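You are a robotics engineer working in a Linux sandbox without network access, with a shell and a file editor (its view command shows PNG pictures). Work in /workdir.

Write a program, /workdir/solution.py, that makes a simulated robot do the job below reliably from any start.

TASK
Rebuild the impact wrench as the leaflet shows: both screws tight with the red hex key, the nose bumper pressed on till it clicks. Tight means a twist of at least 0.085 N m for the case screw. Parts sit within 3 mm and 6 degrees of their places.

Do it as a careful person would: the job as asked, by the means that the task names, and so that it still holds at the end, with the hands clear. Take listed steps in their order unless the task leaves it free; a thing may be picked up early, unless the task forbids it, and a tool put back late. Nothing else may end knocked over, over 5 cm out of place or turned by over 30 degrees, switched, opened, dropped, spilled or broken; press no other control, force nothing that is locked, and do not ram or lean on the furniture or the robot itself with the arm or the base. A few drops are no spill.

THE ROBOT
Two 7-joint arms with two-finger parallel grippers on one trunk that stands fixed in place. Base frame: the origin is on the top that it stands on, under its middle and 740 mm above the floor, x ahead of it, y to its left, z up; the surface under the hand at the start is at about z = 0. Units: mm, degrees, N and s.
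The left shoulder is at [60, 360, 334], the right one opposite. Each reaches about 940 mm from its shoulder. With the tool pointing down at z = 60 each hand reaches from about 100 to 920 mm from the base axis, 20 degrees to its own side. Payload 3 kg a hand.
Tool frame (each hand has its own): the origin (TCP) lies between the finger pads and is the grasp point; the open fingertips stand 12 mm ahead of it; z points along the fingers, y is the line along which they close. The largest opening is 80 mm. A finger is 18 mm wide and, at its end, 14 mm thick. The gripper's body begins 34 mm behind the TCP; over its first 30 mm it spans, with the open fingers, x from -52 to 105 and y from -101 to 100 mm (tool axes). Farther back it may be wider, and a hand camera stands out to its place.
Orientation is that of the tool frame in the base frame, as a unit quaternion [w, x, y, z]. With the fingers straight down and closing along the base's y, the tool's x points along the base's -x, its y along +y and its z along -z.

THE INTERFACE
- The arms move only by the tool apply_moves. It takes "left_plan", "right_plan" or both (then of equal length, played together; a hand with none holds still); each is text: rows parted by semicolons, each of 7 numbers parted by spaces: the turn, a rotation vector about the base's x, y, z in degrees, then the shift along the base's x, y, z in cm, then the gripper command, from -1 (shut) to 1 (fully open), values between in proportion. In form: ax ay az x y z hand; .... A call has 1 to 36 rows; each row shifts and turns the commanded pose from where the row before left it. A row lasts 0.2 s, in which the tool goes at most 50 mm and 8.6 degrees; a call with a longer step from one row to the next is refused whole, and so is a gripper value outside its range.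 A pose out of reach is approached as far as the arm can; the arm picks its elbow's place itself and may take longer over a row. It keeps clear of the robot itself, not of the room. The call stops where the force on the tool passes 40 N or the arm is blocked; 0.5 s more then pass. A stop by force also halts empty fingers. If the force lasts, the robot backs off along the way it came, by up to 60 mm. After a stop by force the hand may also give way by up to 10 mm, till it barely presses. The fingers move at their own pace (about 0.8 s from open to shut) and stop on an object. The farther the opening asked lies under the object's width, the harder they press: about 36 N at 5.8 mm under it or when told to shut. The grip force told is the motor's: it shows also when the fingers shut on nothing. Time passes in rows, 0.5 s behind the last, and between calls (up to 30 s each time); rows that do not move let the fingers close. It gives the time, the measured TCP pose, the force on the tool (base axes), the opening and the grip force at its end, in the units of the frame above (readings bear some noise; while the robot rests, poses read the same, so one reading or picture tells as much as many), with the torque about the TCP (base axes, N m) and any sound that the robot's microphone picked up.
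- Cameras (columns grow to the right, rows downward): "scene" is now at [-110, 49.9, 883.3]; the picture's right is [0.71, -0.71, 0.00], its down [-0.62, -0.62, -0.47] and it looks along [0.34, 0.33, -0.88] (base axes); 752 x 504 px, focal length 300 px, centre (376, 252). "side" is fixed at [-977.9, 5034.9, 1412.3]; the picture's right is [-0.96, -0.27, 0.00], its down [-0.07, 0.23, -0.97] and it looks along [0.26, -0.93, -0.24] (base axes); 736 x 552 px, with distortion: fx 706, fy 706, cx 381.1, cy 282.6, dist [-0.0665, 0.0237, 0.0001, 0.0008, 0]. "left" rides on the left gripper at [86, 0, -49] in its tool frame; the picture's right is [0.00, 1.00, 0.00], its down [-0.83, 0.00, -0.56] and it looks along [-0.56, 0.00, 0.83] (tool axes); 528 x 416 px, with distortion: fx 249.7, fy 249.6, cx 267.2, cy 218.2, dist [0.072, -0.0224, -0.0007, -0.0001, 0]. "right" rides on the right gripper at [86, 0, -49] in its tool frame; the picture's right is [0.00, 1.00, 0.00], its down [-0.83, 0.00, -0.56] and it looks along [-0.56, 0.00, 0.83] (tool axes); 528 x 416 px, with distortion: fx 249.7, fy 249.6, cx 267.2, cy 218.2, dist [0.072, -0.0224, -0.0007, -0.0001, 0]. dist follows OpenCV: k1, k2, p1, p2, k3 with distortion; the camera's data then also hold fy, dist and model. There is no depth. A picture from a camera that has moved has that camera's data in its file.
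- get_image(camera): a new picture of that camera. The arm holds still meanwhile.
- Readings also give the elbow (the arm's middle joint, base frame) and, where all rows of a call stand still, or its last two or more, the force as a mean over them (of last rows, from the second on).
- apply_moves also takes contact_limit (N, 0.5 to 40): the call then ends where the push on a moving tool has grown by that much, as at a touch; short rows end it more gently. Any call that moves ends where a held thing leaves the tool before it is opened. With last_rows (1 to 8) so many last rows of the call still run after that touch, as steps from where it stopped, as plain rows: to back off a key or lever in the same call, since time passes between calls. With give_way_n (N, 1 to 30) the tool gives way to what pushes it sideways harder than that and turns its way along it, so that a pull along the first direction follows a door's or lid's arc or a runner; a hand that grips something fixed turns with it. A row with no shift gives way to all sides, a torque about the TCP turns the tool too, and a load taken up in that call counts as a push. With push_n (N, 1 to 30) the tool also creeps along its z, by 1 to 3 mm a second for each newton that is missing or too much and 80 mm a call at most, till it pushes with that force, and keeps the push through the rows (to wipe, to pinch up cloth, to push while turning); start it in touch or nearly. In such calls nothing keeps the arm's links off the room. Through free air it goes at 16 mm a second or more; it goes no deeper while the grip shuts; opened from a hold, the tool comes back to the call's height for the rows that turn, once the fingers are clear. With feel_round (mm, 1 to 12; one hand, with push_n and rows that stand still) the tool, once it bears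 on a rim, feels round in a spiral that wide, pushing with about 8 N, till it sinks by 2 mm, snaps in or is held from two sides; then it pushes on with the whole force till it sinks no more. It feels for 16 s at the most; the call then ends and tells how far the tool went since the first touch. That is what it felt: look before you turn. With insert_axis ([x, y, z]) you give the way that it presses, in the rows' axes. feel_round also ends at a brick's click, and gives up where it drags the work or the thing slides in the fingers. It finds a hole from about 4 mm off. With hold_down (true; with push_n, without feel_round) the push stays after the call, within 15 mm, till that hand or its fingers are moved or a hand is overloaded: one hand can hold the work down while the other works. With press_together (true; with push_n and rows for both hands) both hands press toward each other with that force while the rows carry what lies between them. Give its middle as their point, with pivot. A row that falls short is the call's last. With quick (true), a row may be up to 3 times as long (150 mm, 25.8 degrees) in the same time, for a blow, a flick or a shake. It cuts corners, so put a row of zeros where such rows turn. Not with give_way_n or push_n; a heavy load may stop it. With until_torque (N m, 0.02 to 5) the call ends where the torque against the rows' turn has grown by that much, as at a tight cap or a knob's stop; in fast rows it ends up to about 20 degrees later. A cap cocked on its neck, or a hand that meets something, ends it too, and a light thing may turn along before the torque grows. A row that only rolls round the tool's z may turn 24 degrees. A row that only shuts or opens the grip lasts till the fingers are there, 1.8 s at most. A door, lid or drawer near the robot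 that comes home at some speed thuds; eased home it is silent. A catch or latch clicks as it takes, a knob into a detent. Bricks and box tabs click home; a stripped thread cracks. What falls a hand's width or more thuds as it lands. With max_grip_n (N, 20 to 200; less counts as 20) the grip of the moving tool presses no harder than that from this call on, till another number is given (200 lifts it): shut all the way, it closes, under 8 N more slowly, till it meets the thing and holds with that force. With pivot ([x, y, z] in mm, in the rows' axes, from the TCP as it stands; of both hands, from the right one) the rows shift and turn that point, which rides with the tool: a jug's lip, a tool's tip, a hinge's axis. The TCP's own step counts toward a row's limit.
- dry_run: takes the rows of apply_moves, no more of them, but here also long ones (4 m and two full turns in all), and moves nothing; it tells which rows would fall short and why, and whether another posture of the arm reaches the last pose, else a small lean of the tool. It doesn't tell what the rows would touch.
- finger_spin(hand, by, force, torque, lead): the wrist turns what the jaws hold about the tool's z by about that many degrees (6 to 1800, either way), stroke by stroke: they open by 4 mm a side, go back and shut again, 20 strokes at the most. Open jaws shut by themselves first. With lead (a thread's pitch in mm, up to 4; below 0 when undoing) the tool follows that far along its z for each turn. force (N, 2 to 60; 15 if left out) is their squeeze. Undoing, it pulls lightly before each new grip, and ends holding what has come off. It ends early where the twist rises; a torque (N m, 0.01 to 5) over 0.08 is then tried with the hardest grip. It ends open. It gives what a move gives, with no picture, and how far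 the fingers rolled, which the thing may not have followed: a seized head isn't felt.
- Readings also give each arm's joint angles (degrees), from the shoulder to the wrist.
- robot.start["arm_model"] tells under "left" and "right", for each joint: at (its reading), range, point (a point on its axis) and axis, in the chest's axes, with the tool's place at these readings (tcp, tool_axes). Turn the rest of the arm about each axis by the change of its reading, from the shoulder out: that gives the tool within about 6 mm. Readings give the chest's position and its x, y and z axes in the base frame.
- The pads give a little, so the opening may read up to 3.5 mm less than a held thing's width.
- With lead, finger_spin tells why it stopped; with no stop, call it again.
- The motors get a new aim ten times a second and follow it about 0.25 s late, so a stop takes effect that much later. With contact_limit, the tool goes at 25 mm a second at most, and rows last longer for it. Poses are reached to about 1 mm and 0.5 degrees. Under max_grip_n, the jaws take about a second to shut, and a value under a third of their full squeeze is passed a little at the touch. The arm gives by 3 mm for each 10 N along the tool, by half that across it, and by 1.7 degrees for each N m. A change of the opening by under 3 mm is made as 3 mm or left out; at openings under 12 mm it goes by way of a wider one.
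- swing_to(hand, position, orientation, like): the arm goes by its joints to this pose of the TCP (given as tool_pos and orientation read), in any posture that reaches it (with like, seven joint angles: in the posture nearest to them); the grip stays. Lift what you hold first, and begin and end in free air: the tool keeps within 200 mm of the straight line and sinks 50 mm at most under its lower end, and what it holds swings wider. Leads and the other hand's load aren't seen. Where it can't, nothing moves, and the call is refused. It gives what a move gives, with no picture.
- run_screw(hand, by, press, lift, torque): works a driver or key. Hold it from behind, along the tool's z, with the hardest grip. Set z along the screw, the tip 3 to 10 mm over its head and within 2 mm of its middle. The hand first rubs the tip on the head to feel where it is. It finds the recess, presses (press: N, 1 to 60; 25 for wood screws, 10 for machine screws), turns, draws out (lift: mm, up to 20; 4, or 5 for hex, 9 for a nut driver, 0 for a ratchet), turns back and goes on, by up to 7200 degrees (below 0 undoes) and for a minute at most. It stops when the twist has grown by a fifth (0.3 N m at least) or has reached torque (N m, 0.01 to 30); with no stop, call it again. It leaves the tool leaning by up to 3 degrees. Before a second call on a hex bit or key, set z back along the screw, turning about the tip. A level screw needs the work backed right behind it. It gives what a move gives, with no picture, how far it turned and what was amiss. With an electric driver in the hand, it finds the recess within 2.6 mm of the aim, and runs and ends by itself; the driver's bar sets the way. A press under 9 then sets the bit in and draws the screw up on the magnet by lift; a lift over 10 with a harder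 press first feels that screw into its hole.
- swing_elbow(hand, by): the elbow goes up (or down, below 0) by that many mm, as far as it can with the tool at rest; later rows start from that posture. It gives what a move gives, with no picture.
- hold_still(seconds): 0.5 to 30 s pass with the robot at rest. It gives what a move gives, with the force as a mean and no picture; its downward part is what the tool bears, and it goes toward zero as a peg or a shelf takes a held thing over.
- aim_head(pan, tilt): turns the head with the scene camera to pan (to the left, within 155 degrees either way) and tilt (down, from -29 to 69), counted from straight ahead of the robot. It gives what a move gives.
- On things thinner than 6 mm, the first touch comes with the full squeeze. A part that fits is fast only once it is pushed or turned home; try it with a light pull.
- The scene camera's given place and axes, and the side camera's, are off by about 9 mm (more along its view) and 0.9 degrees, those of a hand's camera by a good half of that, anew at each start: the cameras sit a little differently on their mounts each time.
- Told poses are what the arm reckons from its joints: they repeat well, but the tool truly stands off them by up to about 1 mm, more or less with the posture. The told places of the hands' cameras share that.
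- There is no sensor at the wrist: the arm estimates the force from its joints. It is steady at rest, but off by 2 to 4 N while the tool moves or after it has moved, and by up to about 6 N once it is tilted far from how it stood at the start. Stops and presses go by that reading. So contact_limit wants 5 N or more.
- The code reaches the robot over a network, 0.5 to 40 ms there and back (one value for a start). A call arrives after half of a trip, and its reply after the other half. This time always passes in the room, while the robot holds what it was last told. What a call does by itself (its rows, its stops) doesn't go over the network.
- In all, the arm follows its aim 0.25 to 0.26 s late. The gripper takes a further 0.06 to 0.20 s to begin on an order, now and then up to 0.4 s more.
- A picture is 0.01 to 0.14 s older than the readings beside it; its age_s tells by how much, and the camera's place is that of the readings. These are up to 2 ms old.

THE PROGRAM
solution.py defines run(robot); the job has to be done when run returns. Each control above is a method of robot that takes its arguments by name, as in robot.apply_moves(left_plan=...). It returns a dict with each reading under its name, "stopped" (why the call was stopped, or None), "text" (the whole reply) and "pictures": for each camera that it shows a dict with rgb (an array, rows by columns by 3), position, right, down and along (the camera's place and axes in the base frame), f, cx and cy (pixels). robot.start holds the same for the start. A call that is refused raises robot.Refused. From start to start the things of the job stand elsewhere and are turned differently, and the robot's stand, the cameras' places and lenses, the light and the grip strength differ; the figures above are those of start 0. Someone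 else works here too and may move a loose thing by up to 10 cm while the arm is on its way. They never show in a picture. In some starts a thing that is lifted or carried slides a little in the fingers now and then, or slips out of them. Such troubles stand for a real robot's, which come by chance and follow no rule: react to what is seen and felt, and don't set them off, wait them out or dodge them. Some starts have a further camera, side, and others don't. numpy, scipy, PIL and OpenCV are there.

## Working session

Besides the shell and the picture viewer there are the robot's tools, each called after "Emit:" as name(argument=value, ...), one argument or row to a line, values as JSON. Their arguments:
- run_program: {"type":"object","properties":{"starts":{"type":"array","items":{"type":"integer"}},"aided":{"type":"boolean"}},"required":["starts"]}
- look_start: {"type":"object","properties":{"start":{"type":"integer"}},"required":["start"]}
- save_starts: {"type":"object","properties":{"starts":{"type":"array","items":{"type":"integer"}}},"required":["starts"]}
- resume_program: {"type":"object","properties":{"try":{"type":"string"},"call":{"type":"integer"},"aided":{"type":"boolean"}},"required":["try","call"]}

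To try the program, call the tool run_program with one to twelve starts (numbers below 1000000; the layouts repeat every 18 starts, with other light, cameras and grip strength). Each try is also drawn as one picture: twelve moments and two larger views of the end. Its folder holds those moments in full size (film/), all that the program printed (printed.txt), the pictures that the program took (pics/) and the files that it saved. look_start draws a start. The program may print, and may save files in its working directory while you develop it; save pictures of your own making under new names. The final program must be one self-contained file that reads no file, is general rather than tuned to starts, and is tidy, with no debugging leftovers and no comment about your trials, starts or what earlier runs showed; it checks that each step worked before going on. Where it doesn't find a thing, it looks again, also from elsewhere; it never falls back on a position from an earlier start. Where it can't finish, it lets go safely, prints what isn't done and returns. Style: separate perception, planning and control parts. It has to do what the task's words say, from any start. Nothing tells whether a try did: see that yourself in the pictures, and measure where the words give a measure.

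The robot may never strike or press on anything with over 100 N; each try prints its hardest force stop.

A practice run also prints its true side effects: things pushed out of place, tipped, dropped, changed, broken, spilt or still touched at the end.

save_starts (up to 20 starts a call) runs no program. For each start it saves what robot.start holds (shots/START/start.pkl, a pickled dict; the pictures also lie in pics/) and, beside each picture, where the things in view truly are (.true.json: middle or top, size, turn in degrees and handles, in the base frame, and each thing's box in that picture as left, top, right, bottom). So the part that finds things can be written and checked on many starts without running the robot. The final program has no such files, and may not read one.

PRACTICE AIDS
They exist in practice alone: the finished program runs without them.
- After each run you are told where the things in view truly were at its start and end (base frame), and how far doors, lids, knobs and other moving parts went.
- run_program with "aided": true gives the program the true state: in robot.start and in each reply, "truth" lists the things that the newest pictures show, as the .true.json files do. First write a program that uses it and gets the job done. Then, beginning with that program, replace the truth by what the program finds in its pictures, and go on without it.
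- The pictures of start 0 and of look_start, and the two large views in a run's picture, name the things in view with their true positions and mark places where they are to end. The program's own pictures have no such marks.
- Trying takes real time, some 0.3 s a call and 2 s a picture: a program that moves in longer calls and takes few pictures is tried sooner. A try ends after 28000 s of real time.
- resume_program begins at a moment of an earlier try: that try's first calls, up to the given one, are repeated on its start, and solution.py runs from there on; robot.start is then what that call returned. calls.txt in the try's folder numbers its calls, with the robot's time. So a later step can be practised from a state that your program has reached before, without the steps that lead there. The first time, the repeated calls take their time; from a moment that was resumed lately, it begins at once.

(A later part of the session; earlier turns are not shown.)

```bash
cd /workdir; cat src/d_plan.py
```

```text
# =============================================================================
# Planning
# =============================================================================

def joint_turns(axis, angles):
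    """Rotation matrices about y or z, one for each angle."""
    c, s = np.cos(np.radians(angles)), np.sin(np.radians(angles))
    o, i = np.zeros_like(c), np.ones_like(c)
    rows = [c, o, s, o, i, o, -s, o, c] if axis == "y" else [c, -s, o, s, c, o, o, o, i]
    return np.stack(rows, -1).reshape(np.shape(angles) + (3, 3))


class Kinematics:
    """One arm. With all joints at zero it points straight up, its axes along z and y in turn."""

    AXES = "zyzyzyz"

    def __init__(self, model, chest):
        frame, points, signs = np.eye(4), [], []
        for point, axis, reading, name in zip(model["point"], model["axis"], model["at"], self.AXES):
            points.append(moved(frame, point))
            signs.append(np.sign((frame[:3, :3] @ axis)["xyz".index(name)]))
            undo = pose(point, -reading * np.array(axis) / length(axis)) @ pose(-np.array(point))
            frame = frame @ undo
        self.signs = np.array(signs)
        self.range = np.array(model["range"], float)
        self.shoulder = points[0] + chest
        flat = np.array([1, 0, 1])
        self.upper = (points[3] - points[0]) * flat
        self.fore = (points[5] - points[3]) * flat
        self.wrist = (moved(frame, model["tcp"]) - points[5]) * flat

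    def links(self, joints):
        """Orientations and origins of the seven links, for many postures. The last is the tool."""
        angles = np.atleast_2d(joints) * self.signs
        turn, place, links = np.eye(3), np.tile(self.shoulder, (len(angles), 1)), []
        for index, axis in enumerate(self.AXES):
            offset = {3: self.upper, 4: self.fore, 6: self.wrist}.get(index)
            if offset is not None:
                place = place + turn @ offset
            turn = turn @ joint_turns(axis, angles[:, index])
            links.append((turn, place))
        return links

    def tool(self, joints):
        turn, place = self.links(joints)[6]
        matrix = pose(place[0])
        matrix[:3, :3] = turn[0]
        return matrix

    def margin(self, joints):
        """How far the nearest joint is from its end."""
        return np.minimum(joints - self.range[:, 0], self.range[:, 1] - joints).min(-1)

    def postures(self, tool, step=3.0):
        """The postures that reach a pose, sampled along the range of the last joint."""
        q7 = np.arange(self.range[6, 0] + 1, self.range[6, 1], step) * self.signs[6]
        hand = tool[:3, :3] @ joint_turns("z", -q7)
        back = np.einsum("nji,nj->ni", hand, self.shoulder - (tool[:3, 3] - hand @ self.wrist))
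        upper, fore = length(self.upper), length(self.fore)
        straight = np.arctan2(self.upper[0], self.upper[2]) - np.arctan2(self.fore[0], self.fore[2])
        found = []
        with np.errstate(invalid="ignore", divide="ignore"):
            bend = np.arccos((length(back) ** 2 - upper ** 2 - fore ** 2) / (2 * upper * fore))
            q4 = np.degrees(straight + bend)
            seen = -joint_turns("y", -q4) @ self.upper - self.fore
            spread = np.arccos(seen[:, 2] / np.hypot(back[:, 0], back[:, 2]))
            for side in (1, -1):
                q6 = np.degrees(side * spread - np.arctan2(back[:, 0], back[:, 2]))
                level = np.einsum("nij,nj->ni", joint_turns("y", q6), back)
                q5 = np.degrees(np.arctan2(0, seen[:, 0]) - np.arctan2(level[:, 1], level[:, 0]))
                lower = joint_turns("y", q4) @ joint_turns("z", q5) @ joint_turns("y", q6)
                arm = hand @ lower.transpose(0, 2, 1)
                for lean in (1, -1):
                    q1 = np.degrees(np.arctan2(lean * arm[:, 1, 2], lean * arm[:, 0, 2]))
                    q2 = lean * np.degrees(np.arccos(arm[:, 2, 2]))
                    q3 = np.degrees(np.arctan2(lean * arm[:, 2, 1], -lean * arm[:, 2, 0]))
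                    found.append(np.stack([q1, q2, q3, q4, wrapped(q5), wrapped(q6), q7], -1) * self.signs)
            found = np.concatenate(found)
            return found[self.margin(found) > 1]

    def follow(self, joints, tool):
        """The posture that the arm slides into on a straight way to a pose, or None."""
        joints = np.array(joints, float)
        for _ in range(150):
            links = self.links(joints)
            now = self.tool(joints)
            error = np.r_[tool[:3, 3] - now[:3, 3], 200 * np.radians(turn_between(now, tool))]
            if length(error) < 0.3:
                return joints
            axes = np.array([turn[0][:, "xyz".index(name)] for (turn, _), name in zip(links, self.AXES)])
            axes *= self.signs[:, None]
            arms = now[:3, 3] - np.array([place[0] for _, place in links])
            jacobian = np.r_[np.cross(axes, arms).T, 200 * axes.T]
            error *= min(1, 20 / length(error))
            joints += np.degrees(jacobian.T @ np.linalg.solve(jacobian @ jacobian.T + 25 * np.eye(6), error))
            if self.margin(joints) < 0.5:
                return None
        return None


def along(start, end, radius, count):
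    return [(*point, radius) for point in np.linspace(start, end, count)]


# Spheres (x, y, z, radius) that cover the links, in the links' own frames.
LINK_SPHERES = {
    0: along((0, 0, -270), (0, 0, -60), 65, 5) + along((0, -70, 0), (0, 70, 0), 62, 3),
    2: along((0, 0, 110), (0, 0, 240), 62, 3) + along((82, -55, 316), (82, 55, 316), 58, 3),
    4: along((0, 0, -290), (0, 0, -190), 58, 3) + along((0, -5, 0), (0, 80, 0), 50, 3)
       + along((0, 70, -140), (0, 85, -70), 35, 2),
    5: along((-88, 0, -35), (-88, 0, 60), 48, 3),
    6: along((0, -80, -85), (0, 80, -85), 27, 7) + along((0, -82, -55), (0, 82, -55), 25, 7)
       + along((-33, 0, -62), (88, 0, -55), 22, 5) + along((0, -65, -120), (0, 65, -120), 26, 2)
       + along((0, -40, -12), (0, 40, -12), 24, 3),
}
FINGERTIP = 12.0
PALM = 34.0


def box_points(low, high, step=7.0):
    """Points on the faces of a box."""
    ticks = [np.linspace(a, b, int(np.ceil((b - a) / step)) + 1) for a, b in zip(low, high)]
    grid = np.stack(np.meshgrid(*ticks), -1).reshape(-1, 3)
    return grid[(np.isclose(grid, low) | np.isclose(grid, high)).any(1)]


def finger_boxes(gap):
    """Boxes (low corner, high corner) round the fingers, in the tool frame."""
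    half = gap / 2
    one = [((-9, half, -8), (9, half + 14, FINGERTIP)), ((-10.5, half, -PALM), (10.5, half + 26, -8))]
    return one + [((a[0], -b[1], a[2]), (b[0], -a[1], b[2])) for a, b in one]


HAND_BODY = np.concatenate([box_points((-24, -102, -62), (24, 102, -PALM), 10),
                            box_points((-53, -20, -62), (-24, 20, -42), 10),
                            box_points((64, -18, -62), (94, 18, -PALM), 10),
                            box_points((94, -18, -70), (108, 18, -50), 10)])


def hand_points(gap):
    return np.concatenate([HAND_BODY] + [box_points(*box) for box in finger_boxes(gap)])


class Room:
    """What stands on the bench, as upright columns with rounded corners."""

    def __init__(self, columns):
        self.columns = np.array(columns, float).reshape(-1, 7)

    def distance(self, points, far=60.0):
        """From each point to the nearest column, or far if none is nearer."""
        flat = points.reshape(-1, 3)
        nearest = np.full(len(flat), float(far))
        low, high = flat.min(0), flat.max(0)
        for x, y, yaw, half_x, half_y, radius, top in self.columns:
            reach = np.hypot(half_x, half_y) + radius + far
            if top + far < low[2] or np.any(low[:2] > (x + reach, y + reach)) or np.any(high[:2] < (x - reach, y - reach)):
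                continue
            c, s, _ = heading(yaw)
            dx, dy, over = flat[:, 0] - x, flat[:, 1] - y, flat[:, 2] - top
            u, v = np.abs(c * dx + s * dy) - half_x, np.abs(c * dy - s * dx) - half_y
            aside = np.hypot(np.maximum(u, 0), np.maximum(v, 0)) + np.minimum(np.maximum(u, v), 0) - radius
            gap = np.hypot(np.maximum(aside, 0), np.maximum(over, 0)) + np.minimum(np.maximum(aside, over), 0)
            nearest = np.minimum(nearest, gap)
        return nearest.reshape(points.shape[:-1])


@dataclass(eq=False)
class Thing:
    kind: Kind
    pose: np.ndarray
    fitted: bool = False


class Bench:
    """What is known of the places of things. A thing that a hand holds is not among them."""

    # Loose things may get moved, so ways through the air keep above the tallest of them.
    COVER = Room([(350, 50, 0, 300, 600, 0, 92)])
    FAR_SIDE = [(720 + 8.5 * step, 50, 0, 220 - 8.5 * step, 650, 0, 33 * (step + 1)) for step in range(8)]

    def __init__(self):
        self.fixtures = {}
        self.things = []

    @property
    def plate(self):
        return self.fixtures[JIG]

    def loose(self, kind=None):
        return [thing for thing in self.things if not thing.fitted and kind in (None, thing.kind)]

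    def missing(self):
        return [kind for kind, count in COUNTS.items() if sum(thing.kind is kind for thing in self.things) < count]

    def height_at(self, where):
        """The top of what stands near a place."""
        return max([thing.pose[2, 3] + thing.kind.height for thing in self.things if apart(thing.pose, where) < 50], default=0)

    def shapes(self, *without):
        """The shapes and poses of all that stands on the bench."""
        return [*self.fixtures.items(), *((thing.kind.shape, thing.pose) for thing in self.things if thing not in without)]

    def screens(self, where, *without):
        """The shapes and poses of what may hide a place from a hand's camera."""
        return [(shape, at) for shape, at in self.shapes(*without) if apart(at, where) < shape.reach + 90 and shape is not LEAFLET]

    def room(self, *without):
        """All that is in the way. Till the leaflet is found, the whole far side of the bench counts as taken."""
        columns = [column for shape, where in self.shapes(*without) for column in shape.columns(where)]
        return Room(columns + ([] if LEAFLET in self.fixtures else self.FAR_SIDE))


@dataclass
class Seat:
    """Where a thing belongs. It meets the work when its foot is entry above there, and clears all at top."""
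    pose: np.ndarray
    entry: float
    top: float
    period: float = 0       # the turn after which the thing fits again; 0 if it fits at any turn
    landmark: tuple = None  # the shape and the pose of what the seat is on
    drop: float = 0         # how far the thing sinks once it is let go

    @property
    def hovers(self):
        return self.top + 22, self.top + 10, max(self.entry + 10, self.top - 25)


class ArmPlanner:
    """Chooses postures and ways for one arm that keep clear of the room and of the robot."""

    MAST = np.array(along((3, 0, 105), (-135, 0, 830), 26, 28) + along((-60, 0, 100), (60, 0, 100), 26, 5)
                    + [(0, 0, 35, 50)])
    PEDESTALS = Room([(60, y, 0, 0, 0, 91, 141) for y in (360, -360)])
    PARKS = [np.array([turn, -20, -80 - turn, 105, 0, 80, -60.0]) for turn in (40, 10, 70)]

    def __init__(self, kinematics):
        self.kinematics = kinematics
        self.random = np.random.default_rng(0)

    def spheres(self, joints, load=()):
        """Centres, radii and links of the spheres that cover the arm and its load."""
        links = self.kinematics.links(joints)
        centres, radii, owners = [], [], []
        for index, spheres in LINK_SPHERES.items():
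            spheres = np.array(spheres + (list(load) if index == 6 else []), float)
            if index < 6:
                spheres[:, 1] *= self.kinematics.signs[0]
            turn, place = links[index]
            centres.append(np.einsum("nij,kj->nki", turn, spheres[:, :3]) + place[:, None])
            radii.append(spheres[:, 3])
            owners.append(np.full(len(spheres), index))
        return np.concatenate(centres, 1), np.concatenate(radii), np.concatenate(owners)

    def body(self, joints):
        """The whole arm as spheres, for the other arm to avoid."""
        centres, radii, _ = self.spheres(joints)
        return np.c_[centres[0], radii]

    def clearance(self, joints, room, other, load=(), with_hand=True):
        """The smallest gap round the arm in each posture. The robot guards itself, so its gaps count for more."""
        centres, radii, owners = self.spheres(joints, load)
        moving = (owners > 0) & (with_hand | (owners < 6))
        to_room = np.minimum(room.distance(centres[:, moving], 110), centres[:, moving, 2]) - radii[moving]
        outer, inner = owners >= 5, owners == 0
        own = length(centres[:, outer, None] - centres[:, None, inner]) - radii[outer, None] - radii[inner]
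        fixed = np.r_[self.MAST, other]
        others = length(centres[:, owners > 0, None] - fixed[:, :3]) - radii[owners > 0, None] - fixed[:, 3]
        pedestals = self.PEDESTALS.distance(centres[:, moving], 110) - radii[moving]
        to_robot = np.minimum.reduce([own.min((1, 2)), others.min((1, 2)), pedestals.min(1)])
        return np.minimum(to_room.min(1), to_robot + 12)

    def awkwardness(self, joints):
        """Zero for an arm that lies in one upright plane with its joints far from their ends."""
        joints = np.atleast_2d(joints)
        swivel = np.abs(joints[:, 2]) + np.abs(joints[:, 4])
        stretched = np.maximum(0, 60 - joints[:, 3])
        return 0.15 * swivel + 1.5 * np.maximum(0, 12 - self.kinematics.margin(joints)) + 0.6 * stretched

    def posture_for(self, tools, room, other, now):
        """The cost and the posture from which the arm best slides through these poses in turn, or None."""
        options = self.kinematics.postures(tools[0])
        if not len(options):
            return None
        costs = self.awkwardness(options) + 0.05 * np.abs(options - now).max(1)
        order = np.argsort(costs)[:70]
        gaps = self.clearance(options[order], room, other, with_hand=False)
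        order = order[np.argsort(costs[order] + np.maximum(0, 40 - gaps))][:np.count_nonzero(gaps > 12)]
        best = None
        for index in order[np.unique(np.geomspace(1, len(order), 5).astype(int)) - 1] if len(order) else []:
            if best and costs[index] > best[0] - 3:
                break
            way = [options[index]]
            for tool in tools[1:]:
                way.append(self.kinematics.follow(way[-1], tool))
                if way[-1] is None:
                    break
            else:
                gap = self.clearance(np.array(way), room, other, with_hand=False).min()
                strain = self.awkwardness(np.array(way))
                cost = costs[index] + strain.max() - strain[0] + max(0, 40 - gap)
                if gap > 12 and (best is None or cost < best[0]):
                    best = (cost, way[0])
        return best

    def way(self, start, end, rooms, other, load=(), attempts=300):
        """Postures to go through, joint by joint in straight lines, from one posture to another, or None."""
        ends = [self.clearance(np.array([start, end]), room, other, load) for room in rooms]

        def free(*stops):
            steps = np.concatenate([np.linspace(a, b, int(np.abs(b - a).max() / 2) + 2) for a, b in zip(stops, stops[1:])])
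            for room, gaps in zip(rooms, ends):
                needed = np.full(len(steps), 25.0)
                for posture, gap in zip((start, end), gaps):
                    needed = np.minimum(needed, gap - 3 + 0.4 * np.abs(steps - posture).max(1))
                if any(np.any(self.clearance(steps[some], room, other, load) < needed[some])
                       for some in (slice(0, None, 6), slice(None))):
                    return False
            return True

        if free(start, end):
            return [end]
        lifted = [[self.kinematics.follow(posture, raised(self.kinematics.tool(posture), by)) for by in (50, 110, 180)]
                  for posture in (start, end)]
        for first, second in zip(*lifted):
            for stops in ([first], [second], [first, second]):
                if all(stop is not None for stop in stops) and free(start, *stops, end):
                    return stops + [end]
        low, high = self.kinematics.range.T + np.array([[8], [-8]])
        for attempt in range(attempts):
            shares = (0.5,) if attempt % 2 else (0.25, 0.75)
            stops = [np.clip(start + share * (end - start) + self.random.normal(0, 8 + attempt / 8, 7), low, high)
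                     for share in shares]
            if self.clearance(np.array(stops), rooms[-1], other, load).min() > 25 and free(start, *stops, end):
                return stops + [end]
        return None


OTHER = {"left": "right", "right": "left"}
LEANS = (8, 14, 20, 27, 35, -8, -16, -24, -34, -45)


def grip_pose(thing, turn, lean, slide):
    """A pose of the tool in which it holds a thing.

    The fingers lean away from the camera by lean, and the thing lies slide off their middle, away from the camera.
    """
    cos, sin, _ = heading(lean)
    floor = max(thing.kind.floor, 0.7 - thing.pose[2, 3])
    rise = floor + FINGERTIP * cos + 9 * abs(sin)
    touch = (floor + min(thing.kind.height, floor + 18)) / 2
    back = (rise - touch) * sin / cos + slide
    return thing.pose @ pointing_down((0, 0, rise) - back * heading(turn), turn) @ pose(turn=(0, -lean, 0))


def backed_off(tool, by):
    return tool @ pose((0, 0, -by))


def load_of(kind, grip):
    """Small spheres, in the tool frame, round the lower rims of a held thing."""
    rims = [corners[:len(corners) // 2:1 + len(corners) // 18] for corners in (solid.corners() for solid in kind.shape.solids)]
    return [(*point, 3) for point in moved(inverse(grip), np.concatenate(rims))]


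@dataclass
class Reach:
    """How an arm gets to a pose: it swings to joints, where the tool is at hover, while the other arm is parked."""
    side: str
    tool: np.ndarray
    hover: np.ndarray
    joints: np.ndarray
    park: np.ndarray
    cost: float


class Planner:
    """Chooses the hand, the grip and the posture for taking and for placing things."""

    def __init__(self, hands, bench):
        self.hands, self.bench = hands, bench

    def hand_cost(self, tools, gap, room, least):
        """A cost for how near the hand comes to anything, or None if it comes nearer than least."""
        points = np.array([moved(tool, hand_points(gap)) for tool in tools])
        near = room.distance(points).min()
        if near < least or points[..., 2].min() < 0.5 or ArmPlanner.PEDESTALS.distance(points).min() < 11:
            return None
        return 2.5 * max(0, 20 - near)

    def reach(self, side, tool, hovers, room):
        """The best way for one arm to a pose, from the first of the hovering poses that serves, or None."""
        hand, idle = self.hands[side], self.hands[OTHER[side]]
        parks = sorted(ArmPlanner.PARKS, key=lambda park: np.abs(park - idle.joints).max())
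        near_idle = length(tool[:2, 3] - idle.kinematics.shoulder[:2]) < 300
        best = None
        for lower, hover in enumerate(hovers):
            for other, park in enumerate(parks if near_idle else parks[:1]):
                extra = 8 * lower + 4 * bool(other) + 10 * (np.abs(park - idle.joints).max() > 40)
                if best and best.cost < extra + 5:
                    continue
                found = hand.planner.posture_for([hover, tool], room, idle.planner.body(park), hand.joints)
                if found and (best is None or found[0] + extra < best.cost):
                    best = Reach(side, tool, hover, found[1], park, found[0] + extra)
            if best:
                break
        return best

    @staticmethod
    def cheapest(options, solve, failed, best=None):
        """Solve (cost, side, tool) options, cheap ones first, passing over those like the ones that failed."""
        for cost, side, tool in sorted(options, key=lambda option: option[0]):
            if best and best.cost < cost + 8:
                break
            if any(side == bad.side and apart(tool, bad.tool) < 8 and length(turn_between(tool, bad.tool)) < 9
                   for bad in failed):
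                continue
            found = solve(side, tool)
            if found:
                found.cost += cost
                best = found if best is None or found.cost < best.cost else best
        return best

    def grips(self, thing, room, lean):
        """The (cost, side, tool) options in which a hand fits round a thing."""
        kind, options = thing.kind, []
        styles = [(tilt, max(kind.slide, 3 * (tilt > 0))) for tilt in LEANS] if lean else [(0, kind.slide), (0, 4)]
        for tilt, slide in dict.fromkeys(styles):
            for turn in kind.turns or range(0, 360, 10 if lean else 15):
                tool = grip_pose(thing, turn, tilt, slide)
                cost = self.hand_cost([tool, backed_off(tool, 35)], kind.opening, room, 3)
                if cost is not None:
                    cost += abs(tilt) + 20 * (lean or slide != kind.slide)
                    options += [(cost + self.bias(side, tool), side, tool) for side in self.hands]
        return options

    def taking(self, thing, seat=None, failed=(), without=()):
        """How to take a thing so that it can be put at its seat, if it has one, or None."""
        room = self.bench.room(thing, *without)

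        def solve(side, tool):
            found = self.reach(side, tool, [backed_off(tool, by) for by in thing.kind.hovers], room)
            if found and seat:
                then = self.placing(side, thing, inverse(thing.pose) @ tool, seat, first=True)
                if then is None:
                    return None
                found.cost += then.cost / 2
            return found

        best = self.cheapest(self.grips(thing, room, False), solve, failed)
        if (best is None or best.cost > 70) and thing.kind not in (WASHER, KEY):
            best = self.cheapest(self.grips(thing, room, True), solve, failed, best)
        return best

    def blocker(self, thing, failed):
        """A loose neighbour that can be taken, and without which the thing can be taken too, or None."""
        neighbours = [other for other in self.bench.loose() if other is not thing and not other.kind.level]
        for other in sorted(neighbours, key=lambda other: apart(other.pose, thing.pose)):
            if apart(other.pose, thing.pose) < 200 and self.taking(thing, None, failed, [other]) and self.taking(other):
                return other
        return None

    def free_places(self, side, thing):
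        """Seats on the bare bench with room all round, the handiest first."""
        x, y = np.meshgrid(np.arange(200, 501, 30), np.arange(-450, 551, 30))
        spots = np.c_[x.ravel(), y.ravel(), np.ones(x.size)]
        space = np.minimum(self.bench.room(thing).distance(spots, 200), ArmPlanner.PEDESTALS.distance(spots, 200) - 30)
        costs = [self.bias(side, pose(spot)) + 0.01 * length(spot[:2] - self.bench.plate[:2, 3]) + max(0, 130 - gap)
                 for spot, gap in zip(spots, space)]
        return [Seat(pose((*spots[index, :2], 0)), 6, 100) for index in np.argsort(costs)[:6]]

    def looking(self, side, point, distance, slant=0.0, bearings=range(0, 360, 30), failed=()):
        """How to have a hand's camera look at a point from a distance, slant off the vertical, or None."""
        room, options = self.bench.room(), []
        for bearing in bearings:
            camera = pointing_down(point, bearing) @ pose(turn=(0, -slant, 0)) @ pose((0, 0, -distance), (0, 0, 90))
            tool = camera @ inverse(MOUNT)
            if room.distance(moved(tool, hand_points(80))).min() > 35:
                options.append((0, side, tool))

        def solve(_, tool):
            found = self.reach(side, tool, [tool], room)
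            if found and self.hands[side].planner.clearance(found.joints, room, self.idle_body(found)) > 25:
                return found
            return None

        return self.cheapest(options, solve, failed)

    def hovering(self, side, where):
        """How to hold the tool pointing down at a place, or None."""
        options = [(0, side, pointing_down(where[:3, 3], yaw)) for yaw in range(0, 360, 60)]
        return self.cheapest(options, lambda _, tool: self.reach(side, tool, [tool], self.bench.room()), ())

    def idle_body(self, reach):
        return self.hands[OTHER[reach.side]].planner.body(reach.park)

    def bias(self, side, tool):
        """A small cost for poses that are not at a handy distance from the shoulder."""
        distance = length(tool[:2, 3] - self.hands[side].kinematics.shoulder[:2])
        return 0.1 * max(0, 330 - distance, distance - 650)

    def placing(self, side, thing, grip, seat, failed=(), first=False):
        """How to bring a held thing to its seat, or None."""
        room = self.bench.room(thing)
        yaws = np.arange(0, 360, seat.period) if seat.period else np.arange(0, 360, 30) - yaw_of(grip)
        options = []
        for yaw in yaws:
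            tool = seat.pose @ standing((0, 0, 0), yaw) @ grip
            cost = self.hand_cost([tool], thing.kind.release, room, 0.3 if first else -2)
            if cost is not None:
                options.append((cost, side, tool))

        def solve(_, tool):
            return self.reach(side, tool, [raised(tool, by) for by in seat.hovers], room)

        if first:
            for cost, _, tool in sorted(options, key=lambda option: option[0]):
                found = solve(side, tool)
                if found:
                    found.cost += cost
                    return found
            return None
        return self.cheapest(options, solve, failed)


def assembly_steps(plate):
    """The parts that are stacked on the motor, in the leaflet's order, each with its seat."""
    def seat(xyz, yaw, entry, period=0):
        return Seat(plate @ standing(xyz, yaw), entry, entry, period, (PLATE, plate))

    gears = [(GEAR, seat(PIN_RADIUS * heading(bearing), 0, 12)) for bearing in PIN_BEARINGS]
    return gears + [(SPINDLE, seat((0, 0, 0), 0, 12)), (SEAT, seat((0, 0, 16.7), 0, 51)), (SPRING, seat((0, 0, 20), 0, 48)),
                    (HAMMER, seat((0, 0, 41), 90, 27, 180)), (ANVIL, seat((0, 0, 61), 90, 8, 180)),
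                    (WASHER, replace(seat((0, 0, 72), 0, 39), drop=3.5)), (CASE, seat((0, 0, 0), 90, 110, 180))]


def screw_seat(case, side):
    return Seat(case @ pose((side * HOLE_RADIUS, 0, -1)), 60, 111, landmark=(CASE.shape, case))


def key_seat(case, side):
    """The key's tip on the head of a screw that is not yet turned in."""
    return Seat(case @ pose((side * HOLE_RADIUS, 0, 71)), 1, 39, landmark=(CASE.shape, case))


def bumper_seat(case):
    return Seat(raised(case, 79), 12, 31, landmark=(CASE.shape, case))


def home_of(thing):
    """The place from which a held thing was taken."""
    return Seat(thing.pose, thing.kind.sunk + 2, 75, 360 * bool(thing.kind.period))
```

```bash
cd /workdir; cat src/f_work.py dev/trace.py
```

```text
class Mover:
    """Moves the arms through the air, and takes things and puts them down."""

    def __init__(self, robot):
        self.link = Link(robot)
        self.hands = {side: Hand(self.link, side) for side in OTHER}
        self.bench = Bench()
        self.planner = Planner(self.hands, self.bench)
        self.eyes = Eyes(self.link, self.bench)

    def travel(self, hand, joints, tool=None):
        other = self.hands[OTHER[hand.side]]
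        load = load_of(hand.held.kind, hand.grip) if hand.held else ()
        room, body = self.bench.room(), other.planner.body(other.joints)
        way = (hand.planner.way(hand.joints, joints, [Bench.COVER, room], body, load, 120)
               or hand.planner.way(hand.joints, joints, [room], body, load))
        if way is None:
            raise Trouble(f"the {hand.side} arm has no free way")
        for stop in way[:-1]:
            hand.swing(stop)
        hand.swing(way[-1], tool)

    def park(self, hand, joints=ArmPlanner.PARKS[0]):
        if np.abs(hand.joints - joints).max() > 10:
            self.travel(hand, joints)

    def go(self, reach):
        self.park(self.hands[OTHER[reach.side]], reach.park)
        self.travel(self.hands[reach.side], reach.joints, reach.hover)

    def rise(self, hand, height):
        """Go straight up till the fingers, or what they hold, are at that height, or as far as the arm can."""
        lowest = (hand.pose @ inverse(hand.grip))[2, 3] if hand.held else hand.pose[2, 3] - FINGERTIP
        for share in (1, 0.7, 0.4):
            target = raised(hand.pose, share * (height - lowest))
            if height > lowest + 5 and hand.can_glide(target):
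                hand.glide(target)
                return

    def grasp(self, thing, reach):
        """Try one grip. Whether the thing is now held; it is not if it was not where it was thought to be."""
        hand, kind, planned = self.hands[reach.side], thing.kind, thing.pose
        grip = inverse(planned) @ reach.tool
        self.go(reach)
        hand.set_fingers(kind.opening)
        for close in (False, True):
            if close:
                hand.glide(backed_off(thing.pose @ grip, kind.close_look))
            there = self.eyes.find(hand, thing, others=not close)
            tool = thing.pose @ grip
            if not there or self.planner.hand_cost([tool, backed_off(tool, 35)], kind.opening, self.bench.room(thing), 1.5) is None:
                self.rise(hand, 120)
                return False
        if not hand.can_glide(tool):
            self.rise(hand, 120)
            raise Trouble("the grip is out of reach")
        if not hand.glide(tool, step=5, contact_limit=8)["stopped"]:
            hand.settle(tool)
            hand.set_fingers(0)
            if -4.5 < hand.gap - kind.width < 2:
                self.bench.things.remove(thing)
                hand.hold(thing)
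                hand.glide(raised(hand.pose, kind.sunk + 13), step=10)
                self.rise(hand, 120)
                return True
            hand.set_fingers(kind.opening)
        hand.glide(backed_off(tool, kind.close_look))
        self.rise(hand, 120)
        raise Trouble(f"the fingers did not get round the {kind.name}")

    def take(self, thing, seat=None):
        """Take a thing, if need be after getting it, or what is in the way, to a free place. Gives the hand."""
        failed = []
        for _ in range(10):
            if thing not in self.bench.things:
                raise Gone(thing.kind, thing.pose)
            reach = self.planner.taking(thing, seat, failed)
            if reach is None:
                self.make_room(thing, failed, fetch=seat is not None)
                continue
            try:
                if self.grasp(thing, reach):
                    return self.hands[reach.side]
            except Trouble:
                failed.append(reach)
        raise Trouble(f"could not take the {thing.kind.name}")

    def make_room(self, thing, failed, fetch):
        if not (fetch and not thing.kind.level and self.planner.taking(thing, None, failed)):
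            thing = self.planner.blocker(thing, failed)
        if thing is None:
            raise Trouble("there is no room for the hand")
        self.set_down(self.take(thing))

    def bring(self, hand, seat):
        """Carry the held thing to above its seat. Gives the pose that it is to have there."""
        failed = []
        for _ in range(5):
            reach = self.planner.placing(hand.side, hand.held, hand.grip, seat, failed)
            if reach is None:
                break
            try:
                self.go(reach)
                if hand.can_glide(reach.tool):
                    return reach.tool @ inverse(hand.grip)
            except Trouble:
                pass
            failed.append(reach)
        raise Trouble(f"could not bring the {hand.held.kind.name} to its place")

    def line_up(self, hand, seat, goal):
        """Hold the thing just over its seat, going by what the camera sees. Gives the tool's pose at the goal."""
        hand.glide(raised(self.eyes.aim(hand, goal, seat.landmark), seat.entry + 5), step=10)
        target = self.eyes.aim(hand, goal, seat.landmark)
        hand.glide(raised(target, seat.entry + 3))
        hand.settle(raised(target, seat.entry + 3))
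        return target

    def insert(self, hand, seat):
        """Lower the held thing into its seat. Gives its pose there."""
        goal = self.bring(hand, seat)
        for _ in range(3):
            target = self.line_up(hand, seat, goal)
            hand.glide(raised(target, -3), step=1.5, contact_limit=6)
            if hand.pose[2, 3] - target[2, 3] > 2:
                hand.play(np.zeros((3, 6)), push_n=10, feel_round=3, insert_axis=[0, 0, -1])
            if hand.pose[2, 3] - target[2, 3] < 2:
                return goal
            hand.glide(raised(target, seat.top + 10), step=10)
        raise Trouble(f"the {hand.held.kind.name} does not go in")

    def let_go(self, hand, where):
        """Open the fingers and lift them clear. Gives the thing that they held."""
        thing, hand.held = hand.held, None
        thing.pose = where
        hand.set_fingers(thing.kind.release)
        hand.glide(raised(hand.pose, 15), step=8)
        self.rise(hand, max(125, self.bench.height_at(where) + 25, where[2, 3] + thing.kind.height + 25))
        return thing

    def put(self, hand, seat):
        """Leave the held thing loose at a place on the bench or in its holder."""
        thing = self.let_go(hand, self.insert(hand, seat))
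        self.bench.things.append(thing)
        if not self.eyes.find(hand, thing):
            raise Gone(thing.kind, thing.pose)

    def set_down(self, hand):
        for seat in self.planner.free_places(hand.side, hand.held):
            if self.planner.placing(hand.side, hand.held, hand.grip, seat, first=True):
                return self.put(hand, seat)
        raise Trouble(f"there is no free place for the {hand.held.kind.name}")

    def put_back(self):
        """Leave what the hands hold where it was taken from."""
        for hand in self.hands.values():
            if hand.held:
                self.put(hand, home_of(hand.held))


class Worker(Mover):
    """Does the steps of the job."""

    SPOTS = [("left", 400, 400), ("left", 390, 100), ("left", 190, -60), ("left", 270, -330),
             ("right", 400, -280), ("right", 380, -20), ("right", 180, 150), ("right", 280, 400)]
    TWIST = 0.15

    def views_of(self, spots, slant=0):
        """Pictures of places on the bench, from high above."""
        views = []
        for side, x, y in spots:
            hand, reach = self.hands[side], self.planner.looking(side, (x, y, 0), 340, slant)
            if reach:
                self.go(reach)
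                if hand.gap < 70:
                    hand.set_fingers(80)
                views.append(self.eyes.look(hand))
        return views

    def calibrate(self, hand):
        """Picture the plate from three sides, turning only the last joint, to true the hand's camera."""
        for height in (110, 135):
            reach = self.planner.hovering(hand.side, raised(self.bench.plate, height))
            if reach:
                self.park(self.hands[OTHER[hand.side]], reach.park)
                views = []
                for roll in sorted((-160, -45, 75), reverse=hand.joints[6] > -45):
                    self.travel(hand, np.r_[reach.joints[:6], roll])
                    views.append(self.eyes.look(hand))
                if self.eyes.true_camera(views):
                    return
        raise Trouble(f"the {hand.side} camera does not show the motor's plate well")

    def survey(self):
        """Learn how the cameras sit and where all things are."""
        views = self.views_of(self.SPOTS)
        for camera in self.eyes.cameras.values():
            self.eyes.place_camera([view for view in views if view.source is camera])
        if not self.eyes.find_fixtures(views):
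            views += self.views_of(self.SPOTS, slant=20)
            if not self.eyes.find_fixtures(views):
                raise Trouble("the jig, the rack or the leaflet is not to be seen")
        for side in ("right", "left"):
            self.calibrate(self.hands[side])
        self.eyes.take_stock(views)
        self.search()
        for washer in self.bench.loose(WASHER):
            self.bench.fixtures[STAND] = standing((*washer.pose[:2, 3], 0), yaw_of(self.bench.fixtures[RACK]))

    def search(self, place=None):
        """Look for the parts that are missing: round the place where one was last, then all over the bench."""
        rounds = [(self.SPOTS, 0), (self.SPOTS, 20)]
        if place is not None:
            x, y = place[:2, 3]
            rounds.insert(0, ([("left" if y > 0 else "right", x, y)], 0))
        for spots, slant in rounds:
            if self.bench.missing():
                self.eyes.take_stock(self.views_of(spots, slant))

    def fetch(self, kind, seat):
        """Take a part of a kind for a seat. Gives the hand."""
        if not self.bench.loose(kind):
            raise Trouble(f"the {kind.name} is not to be seen")
        return self.take(min(self.bench.loose(kind), key=lambda thing: apart(thing.pose, seat.pose)), seat)

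    def leave_seated(self, hand, seat, where):
        """Let go of a part in its seat, and make sure that it sits there."""
        thing = self.let_go(hand, where)
        where = raised(where, -seat.drop)
        seen = self.eyes.seated(hand, thing.kind, where)
        for bearing in (90, 210):
            reach = seen is None and self.planner.looking(hand.side, where[:3, 3], thing.kind.height + 190, 30,
                                                          yaw_of(hand.pose) + bearing + np.array([0, -30, 30]))
            if reach:
                self.go(reach)
                seen = self.eyes.seated(hand, thing.kind, where)
        if seen is None:
            raise Gone(thing.kind, where)
        self.bench.things.append(Thing(thing.kind, seen, fitted=True))

    def fit(self, kind, seat):
        hand = self.fetch(kind, seat)
        self.leave_seated(hand, seat, self.insert(hand, seat))

    @property
    def case(self):
        return next(thing.pose for thing in self.bench.things if thing.kind is CASE)

    def tighten(self, side):
        """Turn a screw in with the key till the twist rises with the head down on the case."""
        seat = key_seat(self.case, side)
        hand = next((hand for hand in self.hands.values() if hand.held), None)
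        if not (hand and self.planner.placing(hand.side, hand.held, hand.grip, seat, first=True)):
            self.put_back()
            hand = self.fetch(KEY, seat)
        goal = self.bring(hand, seat)
        for _ in range(12):
            self.line_up(hand, seat, goal)
            reply = hand.call("run_screw", hand=hand.side, by=4000, press=10, lift=5, torque=self.TWIST)
            depth = seat.pose[2, 3] - (hand.pose @ inverse(hand.grip))[2, 3]
            hand.glide(hand.pose @ pose((0, 0, -max(depth, 0) - 8)), step=4)
            if "twist" in (reply["stopped"] or "") and depth > 6:
                return self.rise(hand, 200)
        self.rise(hand, 200)
        raise Trouble("a screw does not come tight")

    def press_bumper(self):
        """Press the bumper over the nose, harder each time, till it clicks."""
        seat = bumper_seat(self.case)
        hand = self.fetch(BUMPER, seat)
        goal = self.bring(hand, seat)
        for _ in range(3):
            target = self.line_up(hand, seat, goal)
            self.link.sounds.clear()
            hand.glide(raised(target, -3), step=1.5, contact_limit=6)
            for force in (16, 22, 29):
                hand.play(np.zeros((8, 6)), push_n=force)
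                if any("snap" in sound or "click" in sound for sound in self.link.sounds):
                    return self.leave_seated(hand, seat, goal)
            hand.glide(raised(target, seat.top + 10), step=10)
        raise Trouble("the nose bumper does not click on")

    def persist(self, step, *arguments):
        """Do a step. After a mishap, put things in order and do it again."""
        mishap = None
        for _ in range(6):
            try:
                if isinstance(mishap, Gone):
                    for hand in self.hands.values():
                        self.rise(hand, 130)
                    self.search(mishap.place)
                elif mishap:
                    self.put_back()
                return step(*arguments)
            except (Gone, Trouble) as error:
                mishap = error
        raise Trouble(str(mishap))

    def steps(self):
        """The job as (words, step, arguments). Each is worked out once those before it are done."""
        yield self.survey,
        for kind, seat in assembly_steps(self.bench.plate):
            yield self.fit, kind, seat
        for side in (1, -1):
            yield self.fit, SCREW, screw_seat(self.case, side)
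        for side in (1, -1):
            yield self.tighten, side
        yield self.put_back,
        yield self.press_bumper,


def run(robot):
    worker = Worker(robot)
    try:
        for step in worker.steps():
            worker.persist(*step)
    except Trouble as trouble:
        print("Not done:", trouble)
    for hand in worker.hands.values():
        worker.park(hand)

# ---- development only: logging
import pickle,time,functools
np.set_printoptions(precision=1,suppress=True,linewidth=170)
LOG=open('log.txt','w'); STATE=dict(n=0,tag='',depth=0,t=0)
def log(*a): print('%6.1f'%STATE['t'],'  '*STATE['depth'],*a,file=LOG,flush=True)
def brief(x):
    if isinstance(x,np.ndarray) and x.shape==(4,4): return '<%.1f %.1f %.1f y%.1f t%.1f>'%(*x[:3,3],yaw_of(x),min(tilt_of(x),180-tilt_of(x)))
    if isinstance(x,Thing): return x.kind.name.split()[-1]+brief(x.pose)
    if isinstance(x,Kind): return x.name
    if isinstance(x,Hand): return x.side
    if isinstance(x,Reach): return 'Reach(%s %s hover%.0f c%.0f q%s)'%(x.side,brief(x.tool),length(x.hover[:3,3]-x.tool[:3,3]),x.cost,x.joints.round())
    if isinstance(x,Seat): return 'seat'+brief(x.pose)
    if isinstance(x,dict): return 'reply'
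    if isinstance(x,(list,tuple)): return '['+' '.join(map(brief,x))+']'
    if isinstance(x,float): return '%.2f'%x
    return str(x)[:90]
def traced(cls,*names):
    for name in names:
        def wrap(f,name=name):
            def g(self,*a,**k):
                log('>',name,*map(brief,a)); STATE['depth']+=1; old=STATE['tag']; STATE['tag']=name+''.join('_'+x.kind.name.split()[-1] for x in [y.held if isinstance(y,Hand) else y for y in a] if isinstance(x,Thing))[:12]
                try: r=f(self,*a,**k)
                except Exception as e: log('!!',name,repr(e)); raise
                finally: STATE['depth']-=1; STATE['tag']=old
                if r is not None: log('<',name,brief(r))
                return r
            return g
        if hasattr(cls,name): setattr(cls,name,wrap(getattr(cls,name)))
_call=Link.call
def call(self,name,**k):
    STATE['n']+=1
    try: r=_call(self,name,**k)
    except Exception as e: log('#%d'%STATE['n'],name,'REFUSED',str(e)[:300]); raise
    R=self.readings; STATE['t']=R['time']
    side=k.get('hand') or ('left' if 'left_plan' in k else 'right' if 'right_plan' in k else None)
    if name=='get_image':
        d={a:b for a,b in R.items() if a not in('pictures',)}; d['pic']=r['pictures'][k['camera']]; d['cam']=k['camera']; d.update(STATE.get('extra',lambda:{})())
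        pickle.dump(d,open('%04d_%s.pkl'%(STATE['n'],STATE['tag']),'wb'))
    elif name=='dry_run':
        if 'short' in r['text']: log('#%d dry'%STATE['n'],r['text'][:260].replace('\n',' | '))
    elif side:
        rest=[l for l in r['text'].split('\n') if not l.startswith(('chest','head','left_','right_','time','left m','right m','left j','right j'))]
        w,x,y,z=R[side+'_orientation']; T=pose(R[side+'_tool_pos'],Rotation.from_quat([x,y,z,w]).as_rotvec(degrees=True))
        log('#%d'%STATE['n'],name[:5],side[0],brief(T),'F',np.array(R[side+'_contact_force']),'gap',R[side+'_finger_gap'],{a:b for a,b in k.items() if a not in('hand','left_plan','right_plan','position','orientation','like','insert_axis')} or '',
            'dq%.0f'%np.abs(np.array(k['like'])-R[side+'_joint angles']).max() if 'like' in k else '',' | '.join(rest).replace('the force on the tool changed by as much as was asked','TOUCH').split('; the commanded pose')[0][:500])
    return r
Link.call=call
traced(Mover,'take','grasp','make_room','set_down','bring','insert','let_go','put')
traced(Worker,'fit','tighten','survey','calibrate','search','press_bumper')
traced(Eyes,'find','aim','seated')
KINDS={k.name:k for k in COUNTS}
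def truth_of(kind,where):
    T=[t for t in STATE['link'].readings.get('truth',[]) if t['name']==kind.name]
    if not T: return ''
    c=moved(where,(0,0,kind.height/2)); t=min(T,key=lambda t:length(c-t['centre']))
    return 'err%s yaw%.0f tilt%.0f'%(c-t['centre'],wrapped(yaw_of(where)-t['yaw'],180)*bool(kind.period),t['tilt'])
def wrapf(name,after):
    f=globals()[name]
    def g(*a,**k):
        r=f(*a,**k); after(r,*a,**k); return r
    globals()[name]=g
def wrapm(cls,name,after):
    f=getattr(cls,name)
    def g(*a,**k):
        r=f(*a,**k); after(r,*a,**k); return r
    setattr(cls,name,g)
NAMES={k.shape:k for k in COUNTS}
def _m(r,view,shape,guess,*a,**k):
    if not STATE.get('quiet'): log('measure',NAMES[shape].name if shape in NAMES else 'fixture','m%.2f'%r[1],np.roll(way_between(guess,r[0]),3),truth_of(NAMES[shape],r[0]) if shape in NAMES else brief(r[0]))
wrapf('measure',_m)
wrapm(Eyes,'correct_grip',lambda f,e,view,hand:log('grip m%.2f'%f.match,f.values,truth_of(hand.held.kind,view.tool@inverse(hand.grip))))
wrapm(Eyes,'true_camera',lambda r,e,views:log('camera',r,views[0].source.offset,brief(e.bench.plate)))
_stock=Eyes.take_stock
def stock(self,*a):
    old=list(self.bench.things); STATE['quiet']=True; _stock(self,*a); STATE['quiet']=False
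    for t in old:
        if t not in self.bench.things: log('STOCK -',brief(t))
    for t in self.bench.things:
        if t not in old: log('STOCK +',brief(t),truth_of(t.kind,t.pose) if old else '')
Eyes.take_stock=stock
_init=Worker.__init__
def init(w,robot):
    _init(w,robot); STATE['link']=w.link; STATE['w']=w
    STATE['extra']=lambda:dict(things=[(t.kind.name,t.pose.copy(),t.fitted) for t in w.bench.things],held={s:(h.held.kind.name,h.grip.copy(),h.held.pose.copy()) for s,h in w.hands.items() if h.held},
        fixtures={n:w.bench.fixtures[globals()[n]] for n in ('JIG','RACK','LEAFLET','STAND') if globals()[n] in w.bench.fixtures},cams={s:(c.offset.copy(),c.wood) for s,c in w.eyes.cameras.items()})
Worker.__init__=init
for _c in (Trouble,Gone):
    def _i(self,*a,_o=_c.__init__): _o(self,*a); print('t%.0f #%d'%(STATE['t'],STATE['n']),type(self).__name__,self)
    _c.__init__=_i
```

```bash
cd /workdir; cat dev/pre.py dev/vis.py dev/vis2.py dev/t25.py dev/t27.py dev/lg.sh; ls; ls runs 2>/dev/null | tail -20
```

```text
for f in ('src/a_head.py','src/b_shapes.py','src/b_parts.py','src/c_vision.py','src/c_eyes.py','src/d_plan.py','dev/vis.py'): exec(open('/workdir/'+f).read())
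KINDS={k.name:k for k in COUNTS}
def tpose(t): return standing((*t['centre'][:2],t['foot_top_z'][0]),t['yaw'] if KINDS[t['name']].period else 0)
def truths(V):
    T={}
    for v in V:
        for t in v.d.get('truth',[]):
            if not any(length(np.subtract(t['centre'],o['centre']))<5 for o in T.setdefault(t['name'],[])): T[t['name']].append(t)
    return T
exec(open('/workdir/dev/vis2.py').read())
import pickle,glob,json,time,os,sys
def load(f,cams=None):
    f=sorted(glob.glob(f))[0]; d=pickle.load(open(f,'rb')); h=d['cam']
    v=View(d['pic'],cams[h] if cams else Camera(),d.get(h+'_finger_gap',79.9)); v.name=os.path.basename(f)[:-4]; v.d=d; return v
def overlay(items,out='/workdir/m.png',sc=4,cols=3,pad=12,cell=None):
    """items: (view, [pixel arrays], label)"""
    ims=[]
    for v,pxs,label in items:
        P=np.concatenate(pxs) if len(pxs) and sum(map(len,pxs)) else np.array([[0,0],v.size-1.])
        lo=np.clip(P.min(0)-pad,0,v.size-20).astype(int); hi=np.clip(P.max(0)+pad,lo+20,v.size).astype(int)
        k=sc if cell is None else cell/max(hi-lo)
        im=v.rgb[lo[1]:hi[1],lo[0]:hi[0],::-1]; im=(255*(im/255)**0.75).astype(np.uint8)
        im=cv2.resize(im,None,fx=k,fy=k,interpolation=cv2.INTER_CUBIC)
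        for j,px in enumerate(pxs):
            for p in (px-lo+0.5)*k-0.5: cv2.circle(im,tuple(int(c) for c in np.round(p*8)),8,[(0,0,255),(0,255,0),(255,255,0),(255,0,255)][j%4],-1,cv2.LINE_AA,3)
        if v.size[0]==528: im=np.ascontiguousarray(im[::-1,::-1])
        cv2.putText(im,label,(3,14),0,.45,(0,255,255)); ims.append(im)
    H=max(i.shape[0] for i in ims);W=max(i.shape[1] for i in ims); cols=min(cols,len(ims))
    M=np.zeros((H*((len(ims)+cols-1)//cols),W*cols,3),np.uint8)
    for k,i in enumerate(ims): M[(k//cols)*H:(k//cols)*H+i.shape[0],(k%cols)*W:(k%cols)*W+i.shape[1]]=i
    cv2.imwrite(out,M)
def drawn(v,shape,where,screens=()):
    pts,px,n=Sighting(v,shape,lambda x:inverse(v.camera)@where,v.screens[:1]+list(screens)).edges([]); o,w=nearest_edges(v,px,n,1.5); g=(w>.4)&(abs(o)<.8); return [px[~g],px[g]]
np.set_printoptions(precision=2,suppress=True,linewidth=170)
RUNS=sorted(glob.glob('/workdir/runs/021_*'))+['/workdir/runs/022_start28']+sorted(glob.glob('/workdir/runs/024_*'))
def scene(f):
    """view, eyes with bench as logged"""
    E=Eyes(None,Bench()); v=load(f,E.cameras); d=v.d
    for s,(o,w) in d['cams'].items(): E.cameras[s].offset=o; E.cameras[s].wood=w
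    E.bench.fixtures={globals()[n]:p for n,p in d['fixtures'].items()}; E.bench.things=[Thing(KINDS[n],p,f) for n,p,f in d['things']]
    class H: side=d['cam']; held=None; grip=None; gap=v.gap; pose=v.tool
    if H.side in d['held']: n,g,p=d['held'][H.side]; H.held=Thing(KINDS[n],p); H.grip=g
    E.look=lambda h:v
    return v,E,H
def full(v): return np.array([[12,12],[515,403.]])
exec(open('/workdir/dev/pre.py').read())
cal=pickle.load(open('/workdir/dev/padcal.pkl','rb')); cal.update(pickle.load(open('/workdir/dev/mounts.pkl','rb')))
for r in RUNS[int(sys.argv[1]):int(sys.argv[2])]:
    E=Eyes(None,Bench()); V=[load(f,E.cameras) for f in sorted(glob.glob(r+'/*survey.pkl'))[:8]]; T=truths(V); y0=T['thrust washer'][0]['centre'][1]+125; t0=time.time()
    for s in OTHER: E.place_camera([v for v in V if v.d['cam']==s])
    t1=time.time(); ok=E.find_fixtures(V); t2=time.time()
    lf=T['leaflet'][0]; lf=standing((*lf['centre'][:2],0),lf['yaw']+90)@pose((-96.5,0,0))
    print(r[-2:],ok,*['(%.0f %.0f y%.1f)'%(*(E.bench.fixtures[S]-W)[:2,3],wrapped(yaw_of(E.bench.fixtures[S])-yaw_of(W))) for S,W in [(JIG,pose((285,y0,70))),(RACK,pose((225,y0-310,0))),(LEAFLET,lf)] if S in E.bench.fixtures],end=' ')
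    J=[]; j=E.judge; E.judge=lambda v,k,*a:(J.append((k,)+j(v,k,*a)),J[-1][1:])[1]
    E.take_stock(V); d=lambda k,p:min(apart(tpose(t),p) for t in T[k.name]); dy=lambda k,p:abs(wrapped(yaw_of(p)-T[k.name][0]['yaw'],180))*bool(k.period)
    print('t %.0f %.0f %.0f'%(t1-t0,t2-t1,time.time()-t2),'n',len(E.bench.things),'err %.1f yaw %.0f'%(max(d(t.kind,t.pose) for t in E.bench.things),max(dy(t.kind,t.pose) for t in E.bench.things)),
      'true',[(k.name[-5:],round(float(m),2)) for k,p,m in sorted(J,key=lambda a:a[2]) if d(k,p)<8][:2],'false',[(k.name[-5:],round(float(m),2),int(p[0,3]),int(p[1,3])) for k,p,m in sorted(J,key=lambda a:-a[2]) if d(k,p)>=8][:2],flush=True)
exec(open('/workdir/dev/pre.py').read())
it=[]
F=sorted(glob.glob('/workdir/runs/027_start38/*survey.pkl'))[:8]; cams={s:Camera() for s in OTHER}; V=[load(f,cams) for f in F]
for s in OTHER:
    S=[v for v in V if v.d['cam']==s]; ticks=np.arange(-12,12.1,.8)
    st=best_overlay([Eyes.pads(S[0])],[(0,0,0,0,0,r) for r in (-1,0,1)],lattice(ticks,ticks,np.arange(-20,20)))
    f=fit_edges([Eyes.pads(v) for v in S],st,(5,5,8,.3,.3,.5),np.zeros(6),(4,3,2,1.5,1.5)); print(st,f); cams[s].offset=f.values
    S[0].screens=[]; it.append((S[0],drawn(S[0],pads_shape(S[0].gap),S[0].tool),s))
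print(scene('/workdir/runs/027_start38/05*')[0].d['cams'])
v,E,H=scene('/workdir/runs/027_start37/0043*'); it.append((v,drawn(v,GEAR.shape,standing((318.5,37.5,0))),'gear'))
f=[f for f in sorted(glob.glob('/workdir/runs/027_start37/*.pkl')) if abs(pickle.load(open(f,'rb'))['time']-317.6)<.1][0]
v,E,H=scene(f); it.append((v,drawn(v,WASHER.shape,standing((289.4,-224,12)))+[full(v)],'washer'))
v,E,H=scene('/workdir/runs/027_start38/0418*'); it.append((v,drawn(v,WASHER.shape,v.tool@inverse(H.grip)),'washer'))
overlay(it,cell=600,cols=3,pad=40)
#!/bin/bash
grep -v -e '> park' -e swing /workdir/runs/$1*/log.txt | sed -e "s/'name': //; s/'size': \[[^]]*\], //; s/'centre': //; s/'contact_limit'/cl/; s/'foot_top_z'//; s/   */  /g" | cut -c1-${2:-190}
dev
m.png
m0.png
m1.png
m2.png
pics
runs
shots
solution.py
src
start0
021_start24
021_start25
021_start26
021_start27
022_start28
022_start33
023_start29
023_start30
023_start33
024_start29
024_start30
024_start31
024_start32
024_start33
024_start34
024_start35
025_start30
026_start36
027_start37
027_start38
```

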